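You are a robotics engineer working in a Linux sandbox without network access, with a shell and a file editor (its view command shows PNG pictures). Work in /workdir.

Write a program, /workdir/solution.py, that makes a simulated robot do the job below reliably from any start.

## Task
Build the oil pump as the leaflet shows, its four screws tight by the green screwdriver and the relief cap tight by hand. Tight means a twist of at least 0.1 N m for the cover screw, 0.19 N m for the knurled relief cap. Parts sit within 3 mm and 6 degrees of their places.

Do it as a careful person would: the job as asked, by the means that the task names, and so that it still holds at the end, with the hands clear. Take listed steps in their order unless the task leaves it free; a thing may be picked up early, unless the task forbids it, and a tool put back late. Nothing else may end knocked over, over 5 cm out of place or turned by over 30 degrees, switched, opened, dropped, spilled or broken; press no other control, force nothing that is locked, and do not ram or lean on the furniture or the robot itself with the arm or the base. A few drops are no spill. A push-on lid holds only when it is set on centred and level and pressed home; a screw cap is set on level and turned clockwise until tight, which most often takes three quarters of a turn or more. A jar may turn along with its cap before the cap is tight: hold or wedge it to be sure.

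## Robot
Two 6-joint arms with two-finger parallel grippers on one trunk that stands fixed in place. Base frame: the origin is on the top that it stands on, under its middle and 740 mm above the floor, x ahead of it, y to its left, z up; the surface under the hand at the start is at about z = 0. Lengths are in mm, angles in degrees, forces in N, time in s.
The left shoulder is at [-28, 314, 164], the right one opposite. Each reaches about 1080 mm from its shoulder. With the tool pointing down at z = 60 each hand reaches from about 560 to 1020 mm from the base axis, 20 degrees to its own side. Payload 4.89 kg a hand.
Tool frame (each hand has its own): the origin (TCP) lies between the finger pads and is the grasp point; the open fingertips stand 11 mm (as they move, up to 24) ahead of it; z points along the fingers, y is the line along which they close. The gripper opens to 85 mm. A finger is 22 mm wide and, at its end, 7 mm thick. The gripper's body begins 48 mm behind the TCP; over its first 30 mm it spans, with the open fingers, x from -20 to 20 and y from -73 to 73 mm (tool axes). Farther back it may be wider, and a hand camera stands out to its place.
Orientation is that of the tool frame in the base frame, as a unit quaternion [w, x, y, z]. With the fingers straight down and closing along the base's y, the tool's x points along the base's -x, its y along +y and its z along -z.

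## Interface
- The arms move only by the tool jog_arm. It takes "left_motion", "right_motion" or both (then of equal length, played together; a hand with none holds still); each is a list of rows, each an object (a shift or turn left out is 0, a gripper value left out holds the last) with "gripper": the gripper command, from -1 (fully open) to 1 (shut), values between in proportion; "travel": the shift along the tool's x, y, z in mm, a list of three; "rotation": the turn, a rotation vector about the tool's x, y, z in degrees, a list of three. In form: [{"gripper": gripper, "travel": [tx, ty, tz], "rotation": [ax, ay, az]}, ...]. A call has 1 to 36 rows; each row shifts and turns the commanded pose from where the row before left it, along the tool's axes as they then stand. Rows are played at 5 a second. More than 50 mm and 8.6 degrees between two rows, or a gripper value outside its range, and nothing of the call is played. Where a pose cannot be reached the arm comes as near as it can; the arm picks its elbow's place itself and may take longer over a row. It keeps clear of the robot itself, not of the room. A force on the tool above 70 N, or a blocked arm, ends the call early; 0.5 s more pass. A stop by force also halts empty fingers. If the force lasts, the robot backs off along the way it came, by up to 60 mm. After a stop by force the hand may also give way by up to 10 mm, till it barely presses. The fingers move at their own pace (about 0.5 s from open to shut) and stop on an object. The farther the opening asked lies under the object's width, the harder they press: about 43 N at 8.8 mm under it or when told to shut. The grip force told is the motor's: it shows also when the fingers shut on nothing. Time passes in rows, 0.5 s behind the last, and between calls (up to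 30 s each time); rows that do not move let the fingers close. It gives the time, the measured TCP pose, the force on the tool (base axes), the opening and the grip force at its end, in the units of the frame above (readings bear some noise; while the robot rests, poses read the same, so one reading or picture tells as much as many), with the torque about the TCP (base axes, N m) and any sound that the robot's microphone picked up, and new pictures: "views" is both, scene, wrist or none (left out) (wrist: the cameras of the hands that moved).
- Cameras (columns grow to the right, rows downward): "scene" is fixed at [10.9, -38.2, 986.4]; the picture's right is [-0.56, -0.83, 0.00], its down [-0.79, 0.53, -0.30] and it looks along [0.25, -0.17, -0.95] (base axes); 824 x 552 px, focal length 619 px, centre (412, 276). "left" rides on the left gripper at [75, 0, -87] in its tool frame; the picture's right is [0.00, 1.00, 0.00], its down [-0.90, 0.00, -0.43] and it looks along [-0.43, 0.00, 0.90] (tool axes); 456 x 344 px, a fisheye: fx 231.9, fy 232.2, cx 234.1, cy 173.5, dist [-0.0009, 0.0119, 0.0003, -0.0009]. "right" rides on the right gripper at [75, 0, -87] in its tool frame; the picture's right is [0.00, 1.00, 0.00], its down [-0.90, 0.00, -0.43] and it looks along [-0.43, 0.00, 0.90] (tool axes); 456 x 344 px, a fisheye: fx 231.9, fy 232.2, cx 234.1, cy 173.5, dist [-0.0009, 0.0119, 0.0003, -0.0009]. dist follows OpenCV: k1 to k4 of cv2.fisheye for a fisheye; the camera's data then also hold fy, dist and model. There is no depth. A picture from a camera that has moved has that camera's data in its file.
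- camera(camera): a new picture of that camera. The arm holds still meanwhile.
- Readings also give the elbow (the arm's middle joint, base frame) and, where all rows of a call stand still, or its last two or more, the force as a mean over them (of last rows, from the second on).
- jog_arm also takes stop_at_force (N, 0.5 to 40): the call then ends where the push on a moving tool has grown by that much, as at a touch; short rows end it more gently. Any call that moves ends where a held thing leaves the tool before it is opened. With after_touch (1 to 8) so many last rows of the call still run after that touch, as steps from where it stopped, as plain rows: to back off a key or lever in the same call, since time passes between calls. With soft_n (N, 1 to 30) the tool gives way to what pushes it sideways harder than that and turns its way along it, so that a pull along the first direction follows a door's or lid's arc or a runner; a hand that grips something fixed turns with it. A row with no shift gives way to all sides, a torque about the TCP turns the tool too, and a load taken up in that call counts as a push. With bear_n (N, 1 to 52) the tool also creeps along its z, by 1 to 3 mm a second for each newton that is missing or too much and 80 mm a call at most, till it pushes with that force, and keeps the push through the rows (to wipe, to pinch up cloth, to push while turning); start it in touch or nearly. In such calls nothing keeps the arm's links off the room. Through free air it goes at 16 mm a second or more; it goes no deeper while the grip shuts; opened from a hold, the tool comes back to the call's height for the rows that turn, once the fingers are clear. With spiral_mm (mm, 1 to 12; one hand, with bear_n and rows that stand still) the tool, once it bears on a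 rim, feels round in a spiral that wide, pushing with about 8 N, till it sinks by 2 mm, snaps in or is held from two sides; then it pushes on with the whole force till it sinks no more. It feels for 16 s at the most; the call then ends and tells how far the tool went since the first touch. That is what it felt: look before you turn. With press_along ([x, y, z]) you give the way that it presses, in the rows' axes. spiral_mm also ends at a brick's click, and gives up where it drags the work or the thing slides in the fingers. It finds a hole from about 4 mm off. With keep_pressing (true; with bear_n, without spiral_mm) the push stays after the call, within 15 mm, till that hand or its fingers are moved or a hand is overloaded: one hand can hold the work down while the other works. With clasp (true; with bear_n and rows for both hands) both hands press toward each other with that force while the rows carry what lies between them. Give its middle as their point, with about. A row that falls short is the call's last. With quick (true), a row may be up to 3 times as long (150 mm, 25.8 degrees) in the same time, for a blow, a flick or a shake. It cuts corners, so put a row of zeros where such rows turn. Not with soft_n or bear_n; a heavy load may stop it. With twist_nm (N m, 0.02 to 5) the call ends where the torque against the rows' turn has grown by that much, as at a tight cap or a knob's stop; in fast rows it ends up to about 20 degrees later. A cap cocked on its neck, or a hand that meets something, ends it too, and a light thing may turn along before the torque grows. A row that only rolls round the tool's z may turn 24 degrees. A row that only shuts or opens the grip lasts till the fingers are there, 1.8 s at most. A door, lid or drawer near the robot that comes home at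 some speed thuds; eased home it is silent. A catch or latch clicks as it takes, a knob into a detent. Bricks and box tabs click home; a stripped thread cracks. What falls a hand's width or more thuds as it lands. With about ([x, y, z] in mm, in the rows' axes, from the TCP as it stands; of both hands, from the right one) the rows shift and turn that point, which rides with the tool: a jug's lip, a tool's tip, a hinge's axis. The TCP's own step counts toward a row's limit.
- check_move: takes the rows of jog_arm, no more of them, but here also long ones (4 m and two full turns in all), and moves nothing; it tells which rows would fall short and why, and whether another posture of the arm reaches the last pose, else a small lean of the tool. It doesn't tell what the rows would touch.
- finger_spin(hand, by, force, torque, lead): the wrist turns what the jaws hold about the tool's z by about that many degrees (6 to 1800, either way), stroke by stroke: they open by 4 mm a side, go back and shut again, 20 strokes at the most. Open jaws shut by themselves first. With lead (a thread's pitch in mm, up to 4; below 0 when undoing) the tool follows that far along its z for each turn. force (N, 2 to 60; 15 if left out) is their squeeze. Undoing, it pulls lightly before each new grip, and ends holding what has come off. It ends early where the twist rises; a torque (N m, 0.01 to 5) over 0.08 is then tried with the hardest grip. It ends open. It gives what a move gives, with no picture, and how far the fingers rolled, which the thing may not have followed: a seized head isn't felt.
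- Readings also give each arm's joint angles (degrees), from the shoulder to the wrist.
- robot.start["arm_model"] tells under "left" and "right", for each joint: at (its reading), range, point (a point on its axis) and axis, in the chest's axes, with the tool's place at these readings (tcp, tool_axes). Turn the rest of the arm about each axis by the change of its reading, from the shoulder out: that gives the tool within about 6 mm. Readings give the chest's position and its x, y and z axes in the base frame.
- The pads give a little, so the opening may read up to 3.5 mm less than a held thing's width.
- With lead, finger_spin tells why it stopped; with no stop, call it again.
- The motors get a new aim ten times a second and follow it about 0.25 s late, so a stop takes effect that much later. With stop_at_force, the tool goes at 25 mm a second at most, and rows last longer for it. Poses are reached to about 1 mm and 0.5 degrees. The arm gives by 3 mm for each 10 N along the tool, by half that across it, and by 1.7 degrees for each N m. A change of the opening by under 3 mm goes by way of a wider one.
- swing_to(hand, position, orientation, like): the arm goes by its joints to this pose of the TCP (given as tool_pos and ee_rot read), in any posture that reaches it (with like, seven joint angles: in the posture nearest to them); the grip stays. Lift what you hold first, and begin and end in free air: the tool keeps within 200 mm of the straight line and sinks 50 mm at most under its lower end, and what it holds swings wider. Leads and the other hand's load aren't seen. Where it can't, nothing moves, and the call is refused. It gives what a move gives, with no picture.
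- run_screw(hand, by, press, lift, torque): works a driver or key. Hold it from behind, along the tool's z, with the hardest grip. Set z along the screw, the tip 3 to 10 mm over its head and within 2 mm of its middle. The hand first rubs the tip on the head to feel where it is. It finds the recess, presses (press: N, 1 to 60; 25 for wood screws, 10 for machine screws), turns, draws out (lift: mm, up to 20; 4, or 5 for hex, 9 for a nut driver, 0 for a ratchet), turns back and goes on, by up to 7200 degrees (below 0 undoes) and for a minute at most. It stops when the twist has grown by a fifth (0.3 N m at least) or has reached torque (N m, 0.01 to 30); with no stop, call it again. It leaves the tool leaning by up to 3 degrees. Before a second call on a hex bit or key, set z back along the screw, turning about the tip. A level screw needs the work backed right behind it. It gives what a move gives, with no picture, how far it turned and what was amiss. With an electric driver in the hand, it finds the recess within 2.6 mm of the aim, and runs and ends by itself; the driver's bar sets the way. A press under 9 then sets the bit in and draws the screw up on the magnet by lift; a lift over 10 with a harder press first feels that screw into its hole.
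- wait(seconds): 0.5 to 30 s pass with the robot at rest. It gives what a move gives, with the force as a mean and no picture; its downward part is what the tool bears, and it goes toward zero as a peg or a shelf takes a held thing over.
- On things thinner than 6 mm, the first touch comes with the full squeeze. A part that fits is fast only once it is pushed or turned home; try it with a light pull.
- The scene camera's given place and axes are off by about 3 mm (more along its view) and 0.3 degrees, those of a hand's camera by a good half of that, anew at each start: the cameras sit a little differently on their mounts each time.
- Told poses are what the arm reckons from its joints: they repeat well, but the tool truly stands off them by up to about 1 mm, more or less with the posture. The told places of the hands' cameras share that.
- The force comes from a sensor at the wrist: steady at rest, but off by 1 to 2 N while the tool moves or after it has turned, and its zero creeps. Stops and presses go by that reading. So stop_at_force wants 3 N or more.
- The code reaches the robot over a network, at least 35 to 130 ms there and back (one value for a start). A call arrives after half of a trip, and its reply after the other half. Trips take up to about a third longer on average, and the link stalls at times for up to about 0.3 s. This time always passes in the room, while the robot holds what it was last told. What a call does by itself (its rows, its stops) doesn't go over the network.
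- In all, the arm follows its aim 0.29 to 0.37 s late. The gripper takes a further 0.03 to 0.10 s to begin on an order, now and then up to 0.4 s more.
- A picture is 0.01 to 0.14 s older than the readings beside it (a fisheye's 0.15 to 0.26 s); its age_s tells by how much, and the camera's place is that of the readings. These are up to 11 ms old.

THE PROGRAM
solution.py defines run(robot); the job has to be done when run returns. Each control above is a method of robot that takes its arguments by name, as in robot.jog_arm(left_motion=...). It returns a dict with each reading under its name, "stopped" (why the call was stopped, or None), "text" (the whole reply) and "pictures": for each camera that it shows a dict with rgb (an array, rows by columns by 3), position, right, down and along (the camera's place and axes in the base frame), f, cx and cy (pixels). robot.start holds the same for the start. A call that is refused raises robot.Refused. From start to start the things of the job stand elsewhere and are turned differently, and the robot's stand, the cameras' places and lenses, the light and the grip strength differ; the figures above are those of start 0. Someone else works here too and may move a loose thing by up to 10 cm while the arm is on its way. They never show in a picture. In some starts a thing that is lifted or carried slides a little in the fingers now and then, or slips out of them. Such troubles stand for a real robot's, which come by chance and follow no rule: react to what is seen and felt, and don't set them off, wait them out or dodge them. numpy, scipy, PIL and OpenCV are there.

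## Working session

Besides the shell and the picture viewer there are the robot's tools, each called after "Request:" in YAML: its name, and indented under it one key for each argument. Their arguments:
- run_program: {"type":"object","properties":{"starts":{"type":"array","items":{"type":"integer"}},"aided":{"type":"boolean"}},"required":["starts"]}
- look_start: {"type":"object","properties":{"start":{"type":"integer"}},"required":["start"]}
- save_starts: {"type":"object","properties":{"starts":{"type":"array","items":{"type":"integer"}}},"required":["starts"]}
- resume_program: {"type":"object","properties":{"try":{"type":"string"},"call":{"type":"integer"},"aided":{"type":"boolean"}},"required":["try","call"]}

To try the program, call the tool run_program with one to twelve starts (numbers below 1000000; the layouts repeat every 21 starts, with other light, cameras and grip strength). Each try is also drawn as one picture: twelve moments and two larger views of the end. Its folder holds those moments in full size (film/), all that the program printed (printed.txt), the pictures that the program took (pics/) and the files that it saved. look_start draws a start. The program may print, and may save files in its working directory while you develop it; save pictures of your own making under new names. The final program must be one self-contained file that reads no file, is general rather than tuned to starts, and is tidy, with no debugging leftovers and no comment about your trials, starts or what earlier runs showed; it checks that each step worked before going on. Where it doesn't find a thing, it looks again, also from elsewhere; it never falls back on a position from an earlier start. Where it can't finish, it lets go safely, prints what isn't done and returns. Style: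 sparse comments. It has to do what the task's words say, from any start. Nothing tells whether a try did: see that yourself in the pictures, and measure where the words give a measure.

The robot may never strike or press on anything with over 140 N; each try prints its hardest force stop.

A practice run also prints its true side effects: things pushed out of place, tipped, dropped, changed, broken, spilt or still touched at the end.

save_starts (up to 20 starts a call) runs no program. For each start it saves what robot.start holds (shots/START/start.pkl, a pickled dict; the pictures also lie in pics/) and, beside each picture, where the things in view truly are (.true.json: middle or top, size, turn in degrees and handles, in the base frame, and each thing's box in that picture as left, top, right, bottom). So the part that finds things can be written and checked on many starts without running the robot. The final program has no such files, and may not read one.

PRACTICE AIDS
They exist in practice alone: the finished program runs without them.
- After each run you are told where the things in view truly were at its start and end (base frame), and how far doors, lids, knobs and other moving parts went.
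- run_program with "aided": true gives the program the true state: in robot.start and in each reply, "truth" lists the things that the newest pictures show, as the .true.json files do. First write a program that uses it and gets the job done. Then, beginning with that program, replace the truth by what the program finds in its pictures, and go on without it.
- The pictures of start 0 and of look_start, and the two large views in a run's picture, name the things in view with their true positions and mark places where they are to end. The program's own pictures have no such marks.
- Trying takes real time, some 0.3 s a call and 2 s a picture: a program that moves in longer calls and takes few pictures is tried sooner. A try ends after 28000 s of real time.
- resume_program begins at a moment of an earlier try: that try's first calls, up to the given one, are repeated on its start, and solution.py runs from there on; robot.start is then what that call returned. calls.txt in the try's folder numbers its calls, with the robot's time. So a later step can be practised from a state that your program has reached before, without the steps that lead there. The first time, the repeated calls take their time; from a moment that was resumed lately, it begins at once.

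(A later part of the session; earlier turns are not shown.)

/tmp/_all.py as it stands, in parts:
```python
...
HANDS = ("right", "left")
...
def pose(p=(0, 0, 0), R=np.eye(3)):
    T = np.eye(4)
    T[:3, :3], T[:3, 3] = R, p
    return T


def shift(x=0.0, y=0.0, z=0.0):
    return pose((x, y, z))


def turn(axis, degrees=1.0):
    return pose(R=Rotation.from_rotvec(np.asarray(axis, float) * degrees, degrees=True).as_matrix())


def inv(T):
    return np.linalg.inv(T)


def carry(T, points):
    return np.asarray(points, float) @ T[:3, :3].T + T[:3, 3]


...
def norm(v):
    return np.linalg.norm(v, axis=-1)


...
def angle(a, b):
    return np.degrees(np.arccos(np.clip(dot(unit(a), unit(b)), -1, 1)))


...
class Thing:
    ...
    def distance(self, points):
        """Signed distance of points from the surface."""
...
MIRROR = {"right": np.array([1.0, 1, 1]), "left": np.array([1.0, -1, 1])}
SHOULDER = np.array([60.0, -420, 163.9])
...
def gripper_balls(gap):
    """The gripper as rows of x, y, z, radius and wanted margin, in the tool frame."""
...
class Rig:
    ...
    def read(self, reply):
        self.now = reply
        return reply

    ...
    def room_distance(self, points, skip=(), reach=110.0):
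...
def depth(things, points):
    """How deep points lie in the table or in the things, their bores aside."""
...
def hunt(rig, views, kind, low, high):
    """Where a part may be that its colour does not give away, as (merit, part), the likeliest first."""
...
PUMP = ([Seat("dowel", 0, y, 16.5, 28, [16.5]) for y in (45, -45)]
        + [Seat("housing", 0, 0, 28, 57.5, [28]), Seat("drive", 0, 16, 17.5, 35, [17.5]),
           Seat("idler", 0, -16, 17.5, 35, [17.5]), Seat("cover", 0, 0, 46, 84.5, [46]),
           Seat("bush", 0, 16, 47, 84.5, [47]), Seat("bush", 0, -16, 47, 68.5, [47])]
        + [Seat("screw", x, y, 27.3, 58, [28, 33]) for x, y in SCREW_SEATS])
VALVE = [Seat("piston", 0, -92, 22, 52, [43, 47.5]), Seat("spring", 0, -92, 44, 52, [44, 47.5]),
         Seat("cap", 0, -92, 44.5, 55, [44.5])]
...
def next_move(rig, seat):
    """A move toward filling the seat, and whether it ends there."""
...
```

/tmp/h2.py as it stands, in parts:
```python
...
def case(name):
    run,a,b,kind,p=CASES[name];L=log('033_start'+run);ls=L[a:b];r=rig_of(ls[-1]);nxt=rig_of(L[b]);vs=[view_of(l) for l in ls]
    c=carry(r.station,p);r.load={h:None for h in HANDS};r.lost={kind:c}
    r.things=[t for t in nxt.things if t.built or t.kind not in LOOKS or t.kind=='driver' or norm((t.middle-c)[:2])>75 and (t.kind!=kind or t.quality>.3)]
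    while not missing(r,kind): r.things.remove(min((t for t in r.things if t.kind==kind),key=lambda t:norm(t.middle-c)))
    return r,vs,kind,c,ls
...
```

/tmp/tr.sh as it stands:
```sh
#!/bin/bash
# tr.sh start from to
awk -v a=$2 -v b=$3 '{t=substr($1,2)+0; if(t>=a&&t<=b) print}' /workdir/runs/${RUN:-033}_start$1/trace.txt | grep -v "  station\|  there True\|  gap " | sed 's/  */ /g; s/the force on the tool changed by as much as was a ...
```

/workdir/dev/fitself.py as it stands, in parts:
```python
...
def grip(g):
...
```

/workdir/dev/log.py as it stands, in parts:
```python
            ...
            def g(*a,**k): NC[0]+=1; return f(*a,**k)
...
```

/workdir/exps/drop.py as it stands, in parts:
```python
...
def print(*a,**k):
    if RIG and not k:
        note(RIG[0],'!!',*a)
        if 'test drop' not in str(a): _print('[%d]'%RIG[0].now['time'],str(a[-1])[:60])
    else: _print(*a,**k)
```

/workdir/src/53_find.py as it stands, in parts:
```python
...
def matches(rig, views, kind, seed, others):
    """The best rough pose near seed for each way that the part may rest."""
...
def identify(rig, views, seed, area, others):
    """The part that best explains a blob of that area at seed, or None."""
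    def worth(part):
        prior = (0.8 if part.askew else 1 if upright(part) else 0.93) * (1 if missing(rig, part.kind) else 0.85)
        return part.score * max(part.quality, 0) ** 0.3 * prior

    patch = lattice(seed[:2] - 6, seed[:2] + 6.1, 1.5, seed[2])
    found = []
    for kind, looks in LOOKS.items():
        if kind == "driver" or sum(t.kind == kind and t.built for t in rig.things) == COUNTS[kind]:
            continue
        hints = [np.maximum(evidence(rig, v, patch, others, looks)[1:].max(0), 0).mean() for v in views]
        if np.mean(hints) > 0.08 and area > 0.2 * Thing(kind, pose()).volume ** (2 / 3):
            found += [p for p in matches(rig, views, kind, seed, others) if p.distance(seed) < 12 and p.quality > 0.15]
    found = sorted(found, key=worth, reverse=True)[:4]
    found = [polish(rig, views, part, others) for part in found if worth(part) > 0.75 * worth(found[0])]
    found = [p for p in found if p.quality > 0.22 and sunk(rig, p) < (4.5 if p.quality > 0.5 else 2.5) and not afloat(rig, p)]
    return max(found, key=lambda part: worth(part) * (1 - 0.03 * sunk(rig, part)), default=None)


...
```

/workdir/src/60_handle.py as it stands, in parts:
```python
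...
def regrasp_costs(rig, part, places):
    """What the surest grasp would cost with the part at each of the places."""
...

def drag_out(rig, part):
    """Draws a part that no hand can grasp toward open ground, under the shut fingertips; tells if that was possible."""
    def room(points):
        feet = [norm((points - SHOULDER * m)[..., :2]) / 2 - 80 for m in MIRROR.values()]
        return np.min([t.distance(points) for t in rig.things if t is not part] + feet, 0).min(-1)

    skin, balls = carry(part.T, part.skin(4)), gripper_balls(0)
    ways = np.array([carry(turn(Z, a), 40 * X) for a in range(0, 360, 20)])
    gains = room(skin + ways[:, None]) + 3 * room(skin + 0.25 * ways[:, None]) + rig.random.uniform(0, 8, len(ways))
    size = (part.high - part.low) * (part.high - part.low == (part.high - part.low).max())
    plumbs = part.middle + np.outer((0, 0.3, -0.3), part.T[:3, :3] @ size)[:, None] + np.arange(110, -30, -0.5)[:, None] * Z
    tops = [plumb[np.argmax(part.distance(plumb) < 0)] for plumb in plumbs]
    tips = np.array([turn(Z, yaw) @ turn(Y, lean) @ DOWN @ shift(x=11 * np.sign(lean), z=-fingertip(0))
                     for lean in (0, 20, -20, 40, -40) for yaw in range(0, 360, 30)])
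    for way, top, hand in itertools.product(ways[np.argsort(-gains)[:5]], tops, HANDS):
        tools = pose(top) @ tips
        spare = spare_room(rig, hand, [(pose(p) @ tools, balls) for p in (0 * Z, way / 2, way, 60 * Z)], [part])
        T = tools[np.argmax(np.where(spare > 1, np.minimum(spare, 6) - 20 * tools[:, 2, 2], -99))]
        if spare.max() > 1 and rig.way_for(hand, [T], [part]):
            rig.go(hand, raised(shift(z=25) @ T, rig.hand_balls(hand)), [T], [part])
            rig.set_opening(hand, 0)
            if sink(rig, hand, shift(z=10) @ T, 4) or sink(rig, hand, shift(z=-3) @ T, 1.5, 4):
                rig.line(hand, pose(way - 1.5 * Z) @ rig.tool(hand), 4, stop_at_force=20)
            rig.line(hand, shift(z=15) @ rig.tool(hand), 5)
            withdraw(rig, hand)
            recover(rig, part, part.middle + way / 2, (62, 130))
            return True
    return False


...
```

```bash
cd /workdir && export OMP_NUM_THREADS=1 && python3 - <<'E'
def sub(f,a,b):
    s=open(f).read();assert s.count(a)==1,(f,a,s.count(a));open(f,'w').write(s.replace(a,b))
sub('src/53_find.py','''            found += [p for p in matches(rig, views, kind, seed, others) if p.distance(seed) < 12 and p.quality > 0.15]
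''','''            found += [p for p in matches(rig, views, kind, seed, others)
                      if p.distance(seed) < max(12, 0.6 * p.radius) and p.quality > 0.15]
''')
E
./mk.sh /dev/null; /tmp/tr.sh 18 300 900 210 | head -24; echo; grep -n "DRAG\|cannot be" runs/033_start{12,50}/trace.txt | sed 's/  */ /g' | cut -c1-150 | head -14; cat /tmp/t10.py
```

```text
[311 p41 c155] sink tool [-0 44 81] row 14: touch
[314 p41 c157] proud dowel -0
[314 p41 c157] DONE dowel
[314 p41 c157] TAKE dowel [ -40 -173 24] tilt 0 right cost 1 w8/24 pitch 11 to [ -0. -45. 16] 0
[341 p43 c171] hover dowel gap 8 true-belief [ 0 -0 0] tilt 0
[346 p43 c174] DROP dowel [ -0 -45. 95] gap 0
[346 p43 c174] sink [ -0 -45. 95] 
[357 p43 c181] proud dowel -5
[384 p48 c197] searched [ -0. -45. 31] 130 [('screw', [20, -173, 24], 0, 0.55), ('cap', [118, -63, 19], 0, 0.82), ('bush', [64, 77, 10], 0, 0.78), ('dowel', [-30, -67, 13], 84, 0.35)]
[384 p48 c197] !! setback: the dowel is not in its seat
[384 p48 c197] DRAG dowel [-29 -66 13] tilt 84
[425 p48 c204] sink tool [-30 -69 42] row 9: touch
[466 p51 c221] searched [-39 -84. 13] 62 [('dowel', [-35, -73, 11], 90, 0.47)]
[466 p51 c221] DRAGGED dowel True
[466 p51 c221] !! setback: the dowel cannot be reached
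[472 p51 c223] DRAG dowel [-35 -73 11. ] tilt 90
[502 p51 c231] sink tool [-36 -74 42] row 9: touch
[540 p54 c248] searched [-50 -86 11. ] 62 [('dowel', [-37, -73, 13], 90, 0.39)]
[540 p54 c248] DRAGGED dowel True
[540 p54 c248] !! setback: the dowel cannot be reached
[545 p54 c250] DRAG dowel [-36 -72 13] tilt 90
[567 p54 c256] sink tool [-38. -71 42] row 9: touch
[591 p57 c270] searched [-40 -92 13] 62 [('dowel', [-37, -79, 11], 89, 0.47)]
[591 p57 c270] DRAGGED dowel True

runs/033_start12/trace.txt:182:[3132 p428 c1664] DRAG screw [-22.9 -74.2 20.6] tilt 73
runs/033_start12/trace.txt:187:[3367 p467 c1795] DRAGGED screw True
runs/033_start12/trace.txt:188:[3367 p467 c1795] !! setback: the screw cannot be reached
runs/033_start12/trace.txt:189:[3367 p467 c1795] DRAG screw [-21.2 -73.8 18.4] tilt 64
runs/033_start12/trace.txt:194:[3622 p506 c1927] DRAGGED screw True
runs/033_start12/trace.txt:195:[3622 p506 c1927] !! setback: the screw cannot be reached
runs/033_start12/trace.txt:196:[3654 p506 c1929] DRAG screw [-21.7 -73.9 20.6] tilt 73
runs/033_start12/trace.txt:201:[3878 p542 c2050] DRAGGED screw True
runs/033_start12/trace.txt:202:[3878 p542 c2050] !! setback: the screw cannot be reached
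runs/033_start12/trace.txt:205:[4108 p579 c2167] DRAG screw [-19.7 -73.8 20.7] tilt 73
runs/033_start12/trace.txt:210:[4361 p618 c2298] DRAGGED screw True
runs/033_start12/trace.txt:211:[4361 p618 c2298] !! setback: the screw cannot be reached
runs/033_start12/trace.txt:212:[4361 p618 c2298] DRAG screw [-18.4 -73.8 20.4] tilt 73
runs/033_start12/trace.txt:217:[4621 p658 c2432] DRAGGED screw True
import sys;sys.path.insert(0,'/workdir/dev')
from dry import *
import dry as D
G=D.G
for n,kind,at,R in ((0,'dowel',(-35,0,7),turn(X,90)),(16,'cover',(-90,0,0),turn(Y,90)),(14,'driver',(-70,0,0),turn(X,86.5))):
    r0=scene(n);rob=Dry(r0.robot.start);r=Rig(rob);r.station=r0.station;r.things=r0.things
    part=next(t for t in r.things if t.kind==kind);part.T=shift(z=at[2])@resting(part,r.station@shift(*at[:2]),R)
    orec=G['recover'];G['recover']=lambda *a:None;ol=G['Rig'].line
    def ln(s,h,T,*a,**k):
        x=ol(s,h,T,*a,**k);print('   line',h,carry(inv(r.station),(T@shift(z=G['fingertip'](0)))[:3,3]),int(angle(T[:3,2],-Z)),k)
        return dict(x,stopped='t') if k.get('stop_at_force')==4 else x
    G['Rig'].line=ln
    t=time.time();print(kind,carry(inv(r.station),part.middle),G['drag_out'](r,part),time.time()-t);G['Rig'].line=ol
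```

```bash
cd /workdir && export OMP_NUM_THREADS=1 && python3 - <<'E'
H='src/60_handle.py'
s=open(H).read();i=s.index('def drag_out(');j=s.index('    size = (part.high - part.low) *')
s=s[:i]+'''def drag_ways(rig, part):
    """Shifts along which the part is free to slide, those that leave it best to grasp first."""
    others, skin = [t for t in rig.things if t is not part], carry(part.T, part.skin(5)) + 1.5 * Z
    ways = np.array([carry(turn(Z, a), far * X) for a in range(0, 360, 15) for far in (28, 50)])
    snags = depth(others, skin + np.linspace(0.1, 1, 10)[:, None, None, None] * ways[:, None]).max((0, 2))
    room = np.minimum(rig.room_distance(part.middle + ways + 25 * Z, [part]), 30)
    feet = np.min([norm((part.middle + ways - SHOULDER * m)[:, :2]) for m in MIRROR.values()], 0)
    cost = regrasp_costs(rig, part, np.array([pose(way) @ part.T for way in ways])) + 3 * np.maximum(snags, 0)
    return ways[np.argsort(cost - 0.1 * room - 0.03 * np.minimum(feet, 220) + rig.random.uniform(0, 1.5, len(ways)))]


def drag_out(rig, part):
    """Draws a part that no hand can grasp toward open ground, under the shut fingertips; tells if that was possible."""
    balls = gripper_balls(0)
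'''+s[j:]
s=s.replace("itertools.product(ways[np.argsort(-gains)[:5]], tops, HANDS)","itertools.product(drag_ways(rig, part)[:6], rig.random.permutation(tops), HANDS)")
s=s.replace("ways[np.argsort(-gains)[:5]]","X")
open(H,'w').write(s)
E
./mk.sh /dev/null; grep -n "piston" runs/033_start9/trace.txt | sed 's/  */ /g' | cut -c1-200 | tail -12; cat > /tmp/h8.py <<'E'
import sys;sys.path.insert(0,'/tmp')
from h2 import *
for name in sys.argv[1:]:
    r,vs,kind,c,ls=case(name)
    if name=='d18': vs=vs[:5];c=carry(r.station,[-30.7,-67.4,12])
    D=hunt(r,vs,kind,c[:2]-35,c[:2]+35);m,p=D[0];r.things.append(p);t=time.time()
    print(name,'%.2f'%m,carry(inv(r.station),p.middle),p.axis,r.station[:2,3])
    seat=next(s for s in PUMP+VALVE if s.kind==kind);goals=[(0,r.station@shift(seat.x,seat.y,seat.releases[0]))]
    r.things=[x for x in r.things if x.kind!=kind or x.built or x is p]
    g['drag_out']=lambda rig,part:print('   DRAG',drag_ways(rig,part)[:5,:2].tolist()) or True
    try:
        m,direct=next_move(r,seat);print('   ',m.part.kind,m.hand,'cost %.1f'%m.cost,m.width,m.opening,'pitch',int(angle(m.grip[:3,2],-Z)),direct,'goal tilt',int(angle(m.goal[:3,2],Z)),'%.0fs'%(time.time()-t))
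    except Setback as e: print('   ',e,'%.0fs'%(time.time()-t))
E
python3 /tmp/h8.py d18 s12 d0 d2 g47 g50 g9 i50 b12 2>&1 | sed 's/\([0-9]\.[0-9]\)[0-9]*/\1/g'
```

```text
219:[3384 p360 c1462] TAKE piston [ 93.6 -201.9 11.5] tilt 0 right cost 0.9 w14/30 pitch 0 to [ 0. -92. 43.] 0
222:[3432 p370 c1495] searched [ 93.6 -201.9 11.5] 130 [('driver', [153.0, -200.0, 11.0], 86, 0.46), ('screw', [20.0, -249.0, 24.0], 0, 0.61), ('piston', [93.0, -202.0, 12.0], 0, 0.85), ('screw', [100
223:[3432 p370 c1495] !! setback: the piston is not where it was
230:[3432 p370 c1495] FAILED fit the piston at (0, -92)
240:[3517 p378 c1540] searched [ 0. -92. 52.2] 130 [('piston', [-26.0, 38.0, 57.0], 77, 0.6), ('piston', [94.0, -202.0, 12.0], 0, 0.9)]
241:[3738 p413 c1658] survey [ 300.4 -187.3 -0.6] extra {'piston': 1} missing {'drive': 1, 'spring': 1} real 7283
252:[3772 p413 c1662] TAKE piston [-27.2 37.1 56.7] tilt 78 right cost 6.6 w14/30 pitch 47 to [-130. 0. 0.6] 0
255:[3801 p417 c1677] !! setback: the piston is not where it was
d18 1.5 [-27.7 -67.1  11.5] [-1.  -0.2  0.1] [ 249.7 -437.6]
   DRAG [[-35.3, -35.3], [-43.3, -25.0], [-28.0, 3.4e-15], [-24.2, -14.0], [-50.0, 6.1e-15]]
    the dowel cannot be reached 25s
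s12 0.5 [-20.  -72.9  20.6] [0.9 0.2 0.4] [ 301.  -387.4]
   DRAG [[-28.0, 3.4e-15], [-43.3, -25.0], [-50.0, 6.1e-15], [-24.2, -14.0], [-27.0, -7.2]]
    the screw cannot be reached 24s
d0 1.1 [  -6.2 -114.4   27.4] [0. 0. 1.] [ 300.2 -186.6]
    dowel right cost 5.9 8 24 pitch 24 False goal tilt 0 44s
d2 0.8 [  9.  -29.3  32. ] [-0.4 -0.9  0. ] [ 300.3 -487.5]
    dowel right cost 10.0 8 17 pitch 47 False goal tilt 0 3s
g47 0.6 [-6.6 19.7 55. ] [-0.5  0.4  0.8] [ 300.1 -487.2]
    drive left cost 3.8 12 28 pitch 12 False goal tilt 0 1s
g50 0.6 [-0.6 22.  55.2] [ 0.1 -0.7 -0.7] [ 299.8 -587.9]
    drive right cost 18.2 37 53 pitch 69 False goal tilt 89 8s
g9 1.1 [ 3.7 19.9 59.5] [0.1 0.3 1. ] [ 300.4 -187.3]
    drive right cost 2.0 12 28 pitch 0 False goal tilt 0 2s
i50 1.1 [  0.2 -17.4  55.5] [-0.3  0.5  0.8] [ 299.8 -587.9]
    idler right cost 4.9 12 28 pitch 35 False goal tilt 0 1s
b12 1.2 [ 46.2 356.   27.6] [-0.3  1.   0.1] [ 301.  -387.4]
    bush right cost 20.8 18 27 pitch 131 False goal tilt 72 6s
```

```bash
cd /workdir; ls; wc -l src/*.py; cat mk.sh
```

```text
dev
exps
last.sh
mk.sh
pics
runs
shots
solution.py
src
start0
v
    84 src/10_geom.py
   114 src/20_shapes.py
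   101 src/30_arm.py
   284 src/40_robot.py
   153 src/45_grasp.py
   119 src/50_view.py
   115 src/52_edges.py
   405 src/53_find.py
   180 src/54_lines.py
    80 src/55_look.py
   396 src/60_handle.py
   177 src/65_fit.py
   225 src/70_driver.py
    67 src/75_run.py
  2500 total
#!/bin/bash
# experiment build: library + dev logging + given body
cd /workdir; cat src/[1-7]*.py dev/log.py $1 > solution.py; python3 -c "import ast;ast.parse(open('solution.py').read())"
```

```bash
cd /workdir; cat src/10_geom.py src/20_shapes.py src/30_arm.py
```

```text
"""Builds the gear oil pump of the leaflet with two arms, guided by the hand cameras and by touch."""
import collections
import copy
import functools
import itertools

import cv2
import numpy as np
from scipy import ndimage
from scipy.spatial.distance import cdist
from scipy.spatial.transform import Rotation

X, Y, Z = np.eye(3)
HANDS = ("right", "left")
OTHER = {"right": "left", "left": "right"}


class Setback(Exception):
    """A step did not work out; it may be tried again."""


# ---------------------------------------------------------------- poses

def pose(p=(0, 0, 0), R=np.eye(3)):
    T = np.eye(4)
    T[:3, :3], T[:3, 3] = R, p
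    return T


def shift(x=0.0, y=0.0, z=0.0):
    return pose((x, y, z))


def turn(axis, degrees=1.0):
    return pose(R=Rotation.from_rotvec(np.asarray(axis, float) * degrees, degrees=True).as_matrix())


def inv(T):
    return np.linalg.inv(T)


def carry(T, points):
    return np.asarray(points, float) @ T[:3, :3].T + T[:3, 3]


def rotvec(R):
    return Rotation.from_matrix(R[:3, :3]).as_rotvec(degrees=True)


def norm(v):
    return np.linalg.norm(v, axis=-1)


def unit(v):
    return v / np.maximum(norm(v), 1e-9)[..., None]


def dot(a, b):
    return (a * b).sum(-1)


def angle(a, b):
    return np.degrees(np.arccos(np.clip(dot(unit(a), unit(b)), -1, 1)))


def heading(v):
    return np.degrees(np.arctan2(v[1], v[0]))


def wrap(degrees, period=360.0):
    return (degrees + period / 2) % period - period / 2


def between(A, B, t):
    return pose(A[:3, 3] + t * (B[:3, 3] - A[:3, 3]), (A @ turn(rotvec(inv(A) @ B), t))[:3, :3])


def aligned(axis, p=(0, 0, 0)):
    """The pose at p whose z lies along axis, by the least turn."""
    about = np.cross(Z, axis)
    return pose(p) @ turn(unit(about) if norm(about) > 1e-6 else X, angle(Z, axis))


DOWN = turn(Y, 180)


# ---------------------------------------------------------------- shapes

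def rod(radius, z0, z1, x=0.0, y=0.0):
    return [x, y, (z0 + z1) / 2, radius, radius, (z1 - z0) / 2, radius]


def slab(half_x, half_y, z0, z1, x=0.0, y=0.0, corner=4.0):
    return [x, y, (z0 + z1) / 2, half_x, half_y, (z1 - z0) / 2, corner]


# Each part stands on its origin, the way up that it is built in.
SHAPES = {
    "dowel": [rod(4, 0, 41)],
    "housing": [slab(29, 54, 0, 18)],
    "drive": [rod(6, 0, 11), rod(19, 11, 28), rod(6, 28, 67)],
    "idler": [rod(6, 0, 11), rod(19, 11, 28), rod(6, 28, 51)],
    "cover": [slab(29, 54, 0, 12)],
    "bush": [rod(9, 0, 11), rod(12.7, 11, 20)],
    "screw": [rod(3, 0, 36), rod(5.5, 36, 40)],
    "piston": [rod(7, 0, 22)],
    "spring": [rod(6.5, 0, 26)],
    "cap": [rod(16, 0, 38)],
    "driver": [rod(3, 0, 13), rod(3, 13, 102), rod(12.5, 102, 127), rod(16, 127, 186), rod(14, 186, 204)],
    "base": [slab(29, 54, 7, 28), slab(45.5, 99, 0, 7, -6, -23), slab(7.7, 14, 7, 20, y=-66, corner=0),
             rod(15, 7, 39, y=-92), rod(11, 39, 52, y=-92), slab(7.5, 5, 14, 25, -22, -92, 0)]
            + [rod(6, 7, 10, x, y) for x in (-42, 30.5) for y in (-112.7, 66.3)],
    "gear rack": [slab(60, 66, 0, 16, -10, 180)],
    "pin rack": [slab(55, 75, 0, 12, -10, -230)] + [rod(6.5, 12, 22, 20, -173 - 38 * i) for i in range(4)],
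    "neighbour": [slab(72, 38.5, 0, 16, 5, 390), rod(28, 16, 100, 37, 390), rod(15, 16, 62, -38, 390),
                  slab(70, 62, 0, 40, 5, 525), rod(40, 40, 132, 15, 525), slab(130, 300, 0, 90, 20, 900)],
    "leaflet": [slab(80, 211, 0, 298, 79, corner=0)],
    "trunk": [rod(52, 0, 90), slab(80, 28, 85, 112, -8)],
    "pole": [rod(17, 0, 850), rod(100, 700, 900, 80)],
}

SCREW_SEATS = [(20, 43), (-20, -43), (-20, 43), (20, -43)]


def bores(z, gear, dowel, screw):
    return ([rod(gear, z, z, y=y) for y in (-16, 16)] + [rod(dowel, z, z, y=y) for y in (-45, 45)]
            + [rod(screw, z, z, x, y) for x, y in SCREW_SEATS])


HOLES = {
    "base": bores(28, 6, 3.9, 2.8) + [rod(7.6, 52, 52, y=-92)],
    "housing": bores(18, 19.8, 4.3, 3.4), "cover": bores(12, 9.1, 4.1, 3.1), "bush": [rod(6.4, 20, 20)],
    "gear rack": [rod(r, 16, 16, x, y) for r, x in ((9.8, -42), (6.8, 22)) for y in (144, 216)],
    "pin rack": [rod(r, 12, 12, -40, -173 - 38 * i) for i, r in enumerate((4.7, 4.7, 7.7, 7.2))],
}


class Thing:
    def __init__(self, kind, T, solids=None):
        self.kind, self.T = kind, T
        self.solids = np.array(solids or SHAPES[kind], float)
        self.low = (self.solids[:, :3] - self.solids[:, 3:6]).min(0)
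        self.high = (self.solids[:, :3] + self.solids[:, 3:6]).max(0)
        self.length = self.high[2]
        self.radius = norm(self.high - self.low) / 2
        self.volume = 7 * self.solids[:, 3:6].prod(1).sum()
        self.built = self.askew = False

    @property
    def middle(self):
        return carry(self.T, (self.low + self.high) / 2)

    @property
    def axis(self):
        return self.T[:3, 2]

    def distance(self, points):
        """Signed distance of points from the surface."""
        local = (points - self.T[:3, 3]) @ self.T[:3, :3]
        s = self.solids
        d = np.abs(local[..., None, :] - s[:, :3]) - s[:, 3:6]
        dx, dy = d[..., 0] + s[:, 6], d[..., 1] + s[:, 6]
        flat = np.hypot(np.maximum(dx, 0), np.maximum(dy, 0)) + np.minimum(np.maximum(dx, dy), 0) - s[:, 6]
        up = d[..., 2]
        return (np.hypot(np.maximum(flat, 0), np.maximum(up, 0)) + np.minimum(np.maximum(flat, up), 0)).min(-1)

    def skin(self, step=8.0):
        """Points on the side walls, in the thing's own frame."""
        rings = []
        for s in self.solids:
            outline = rim(s, step)[0]
            for z in np.linspace(-s[5], s[5], int(2 * s[5] / step) + 2):
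                rings.append(outline + (s[2] + z) * Z)
        return np.vstack(rings)


def rim(solid, step):
    """Points and outward normals round a solid's cross-section, at height 0."""
    x, y, _, hx, hy, _, r = solid
    points, normals = [], []
    corners = np.array([[1, 1, 0], [-1, 1, 0], [-1, -1, 0], [1, -1, 0]]) * [hx - r, hy - r, 0]
    for i in range(4):
        n = max(int(r * np.pi / 2 / step + 0.5), 1 if hx > r else 3)
        for a in (i + (np.arange(n) + 0.5) / n) * np.pi / 2:
            normals.append([np.cos(a), np.sin(a), 0])
            points.append(corners[i] + r * np.array(normals[-1]))
        side = corners[(i + 1) % 4] - corners[i]
        n = int(norm(side) / step + 0.5)
        for t in (np.arange(n) + 0.5) / max(n, 1):
            normals.append(np.cross(unit(side), Z))
            points.append(corners[i] + t * side + r * normals[-1])
    return np.array(points) + [x, y, 0], np.array(normals)


def ends(solid, step=4.0, grow=0.0):
    """The lower and the upper rim of a solid."""
    solid = np.add(solid, [0, 0, 0, grow, grow, 0, max(grow, -solid[6])])
    return np.array([rim(solid, step)[0] + (solid[2] + side * solid[5]) * Z for side in (-1, 1)])


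# ---------------------------------------------------------------- arms

MIRROR = {"right": np.array([1.0, 1, 1]), "left": np.array([1.0, -1, 1])}
SHOULDER = np.array([60.0, -420, 163.9])
UPPER, FORE, SIDE, WRIST, TOOL = 425.0, 392.0, 134.0, 100.0, 242.0
JOINT_LOW = np.array([-165.0, -92, 12, -62, 15, -171])
JOINT_HIGH = np.array([165.0, 108, 155.5, 269, 165, 171])
CAMERA = np.array([75.0, 0, -87])
GAZE = unit(np.array([-0.43, 0, 0.903]))


def links(hand, q):
    """Tool poses, and the links as capsules (start, end, radius), for rows of joint angles."""
    q = np.radians(np.atleast_2d(q))
    ahead = np.stack([np.cos(q[:, 0]), np.sin(q[:, 0]), 0 * q[:, 0]], -1)
    side = np.cross(Z, ahead)
    lift, bend, pitch, swing, roll = (q[:, i, None] for i in range(1, 6))
    upper = np.sin(lift) * ahead + np.cos(lift) * Z
    fore = np.sin(lift + bend) * ahead + np.cos(lift + bend) * Z
    out = np.cos(lift + bend - pitch) * ahead - np.sin(lift + bend - pitch) * Z
    z = np.sin(swing) * np.cross(side, out) + np.cos(swing) * side
    x = -out * np.cos(roll) - np.cross(z, out) * np.sin(roll)
    S = SHOULDER + 0 * ahead
    E = S + UPPER * upper
    V = E + FORE * fore
    W = V + SIDE * side + WRIST * out
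    m = MIRROR[hand]
    capsules = [(S - 164 * Z, S - 100 * Z, 76), (S - 100 * Z, S + 20 * Z, 60),
                (S + 38 * side, S + 158 * side, 60), (S + 138 * side, E + 138 * side, 50),
                (E + 27 * side, E + 147 * side, 58), (E + 7 * side, V + 7 * side, 40),
                (V - 13 * side, V + 127 * side, 41), (W - 110 * out, W + 10 * out, 41),
                (W - 20 * z, W + 90 * z, 40)]
    T = np.tile(np.eye(4), (len(q), 1, 1))
    T[:, :3] = np.stack([x * m, np.cross(z * m, x * m), z * m, (W + TOOL * z) * m], -1)
    return T, [(a * m, b * m, r) for a, b, r in capsules]


def joints(hand, T):
    """Joint angles for tool poses; NaN where out of reach."""
    T = np.reshape(T, (-1, 4, 4))
    x, z, p = (T[:, :3, i] * MIRROR[hand] for i in (0, 2, 3))
    W = p - TOOL * z - SHOULDER
    radius = np.hypot(W[:, 0], W[:, 1])
    with np.errstate(invalid="ignore"):
        pan = np.arctan2(W[:, 1], W[:, 0]) - np.arcsin(SIDE / np.where(radius > 150, radius, np.nan))
        ahead = np.stack([np.cos(pan), np.sin(pan), 0 * pan], -1)
        side = np.cross(Z, ahead)
        out = unit(np.cross(z, side))
        u, v = dot(W - WRIST * out, ahead), (W - WRIST * out)[:, 2]
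        bend = np.arccos((u * u + v * v - UPPER ** 2 - FORE ** 2) / (2 * UPPER * FORE))
        lift = np.arctan2(u, v) - np.arctan2(FORE * np.sin(bend), UPPER + FORE * np.cos(bend))
        pitch = lift + bend - np.arctan2(-out[:, 2], dot(out, ahead))
        roll = np.arctan2(-dot(x, np.cross(z, out)), -dot(x, out))
        q = np.degrees(np.stack([pan, lift, bend, pitch, np.arccos(dot(z, side)), roll], -1))
        middle = (JOINT_LOW + JOINT_HIGH) / 2
        q = wrap(q - middle) + middle
        q[~((q >= JOINT_LOW) & (q <= JOINT_HIGH)).all(1)] = np.nan
    return q


def fingertip(gap):
    """How far the fingertips stand ahead of the TCP."""
    return np.sqrt(57.15 ** 2 - (gap / 2 - 5.4) ** 2) - 32.5


def gripper_balls(gap):
    """The gripper as rows of x, y, z, radius and wanted margin, in the tool frame."""
    tip, y = fingertip(gap), gap / 2
    finger = [(x, y + 3.7, tip - z, 3.7, 0) for x in (-7.3, 0, 7.3) for z in (3.7, 10, 17.5, 25, 33)]
    finger += [(x, y + t, tip - 0.5, 0.3, 0) for x in (-10.3, 10.3) for t in (0.5, 7)]
    finger += [(x, y + 9.5, tip - z, 4, 0) for x in (-4, 4) for z in (11, 18, 25, 33)]
    knuckle = np.array([58 + gap * 0.1, -66 - gap * 0.27])
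    heel, inner = np.array([y + 26, tip - 50]), np.array([y + 8, tip - 45])
    for x in (-9, 9):
        finger += [(x, *p, 8, 1) for p in np.linspace(heel, knuckle, 5)]
        finger += [(x, *(heel + inner) / 2, 8, 1)]
        finger += [(x * 1.3, *p, 8, 1) for p in np.linspace(inner, (13, -81), 5)[:4]]
    body = [(0, s, -68, 21, 2) for s in (-14, 14)] + [(0, s, -86, 22, 2) for s in (-24, 24)]
    body += [(0, 0, z, 40, 3) for z in (-118, -140)]
    body += [(-40, s, z, 16, 3) for s in (-10, 10) for z in (-93, -110, -127)]
    body += [(83, 0, -100, 26, 3), (52, 0, -117, 14, 3)]
    finger = np.array(finger)
    return np.vstack([finger, finger * [1, -1, 1, 1, 1], body])


def link_balls(capsules):
    counts = (0, 0, 3, 9, 3, 11, 4, 4, 4)
    centres = [a + t * (b - a) for (a, b, _), n in zip(capsules, counts) for t in np.linspace(0, 1, n)]
    radii = [r for (_, _, r), n in zip(capsules, counts) for _ in range(n)]
    return np.stack(centres, 1), np.array(radii, float)


def capsule_distance(points, capsules):
    nearest = np.inf
    for a, b, r in capsules:
        a, ab = a[:, None], (b - a)[:, None]
        t = np.clip(dot(points - a, ab) / dot(ab, ab), 0, 1)
        nearest = np.minimum(nearest, norm(points - a - t[..., None] * ab) - r)
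    return nearest
```

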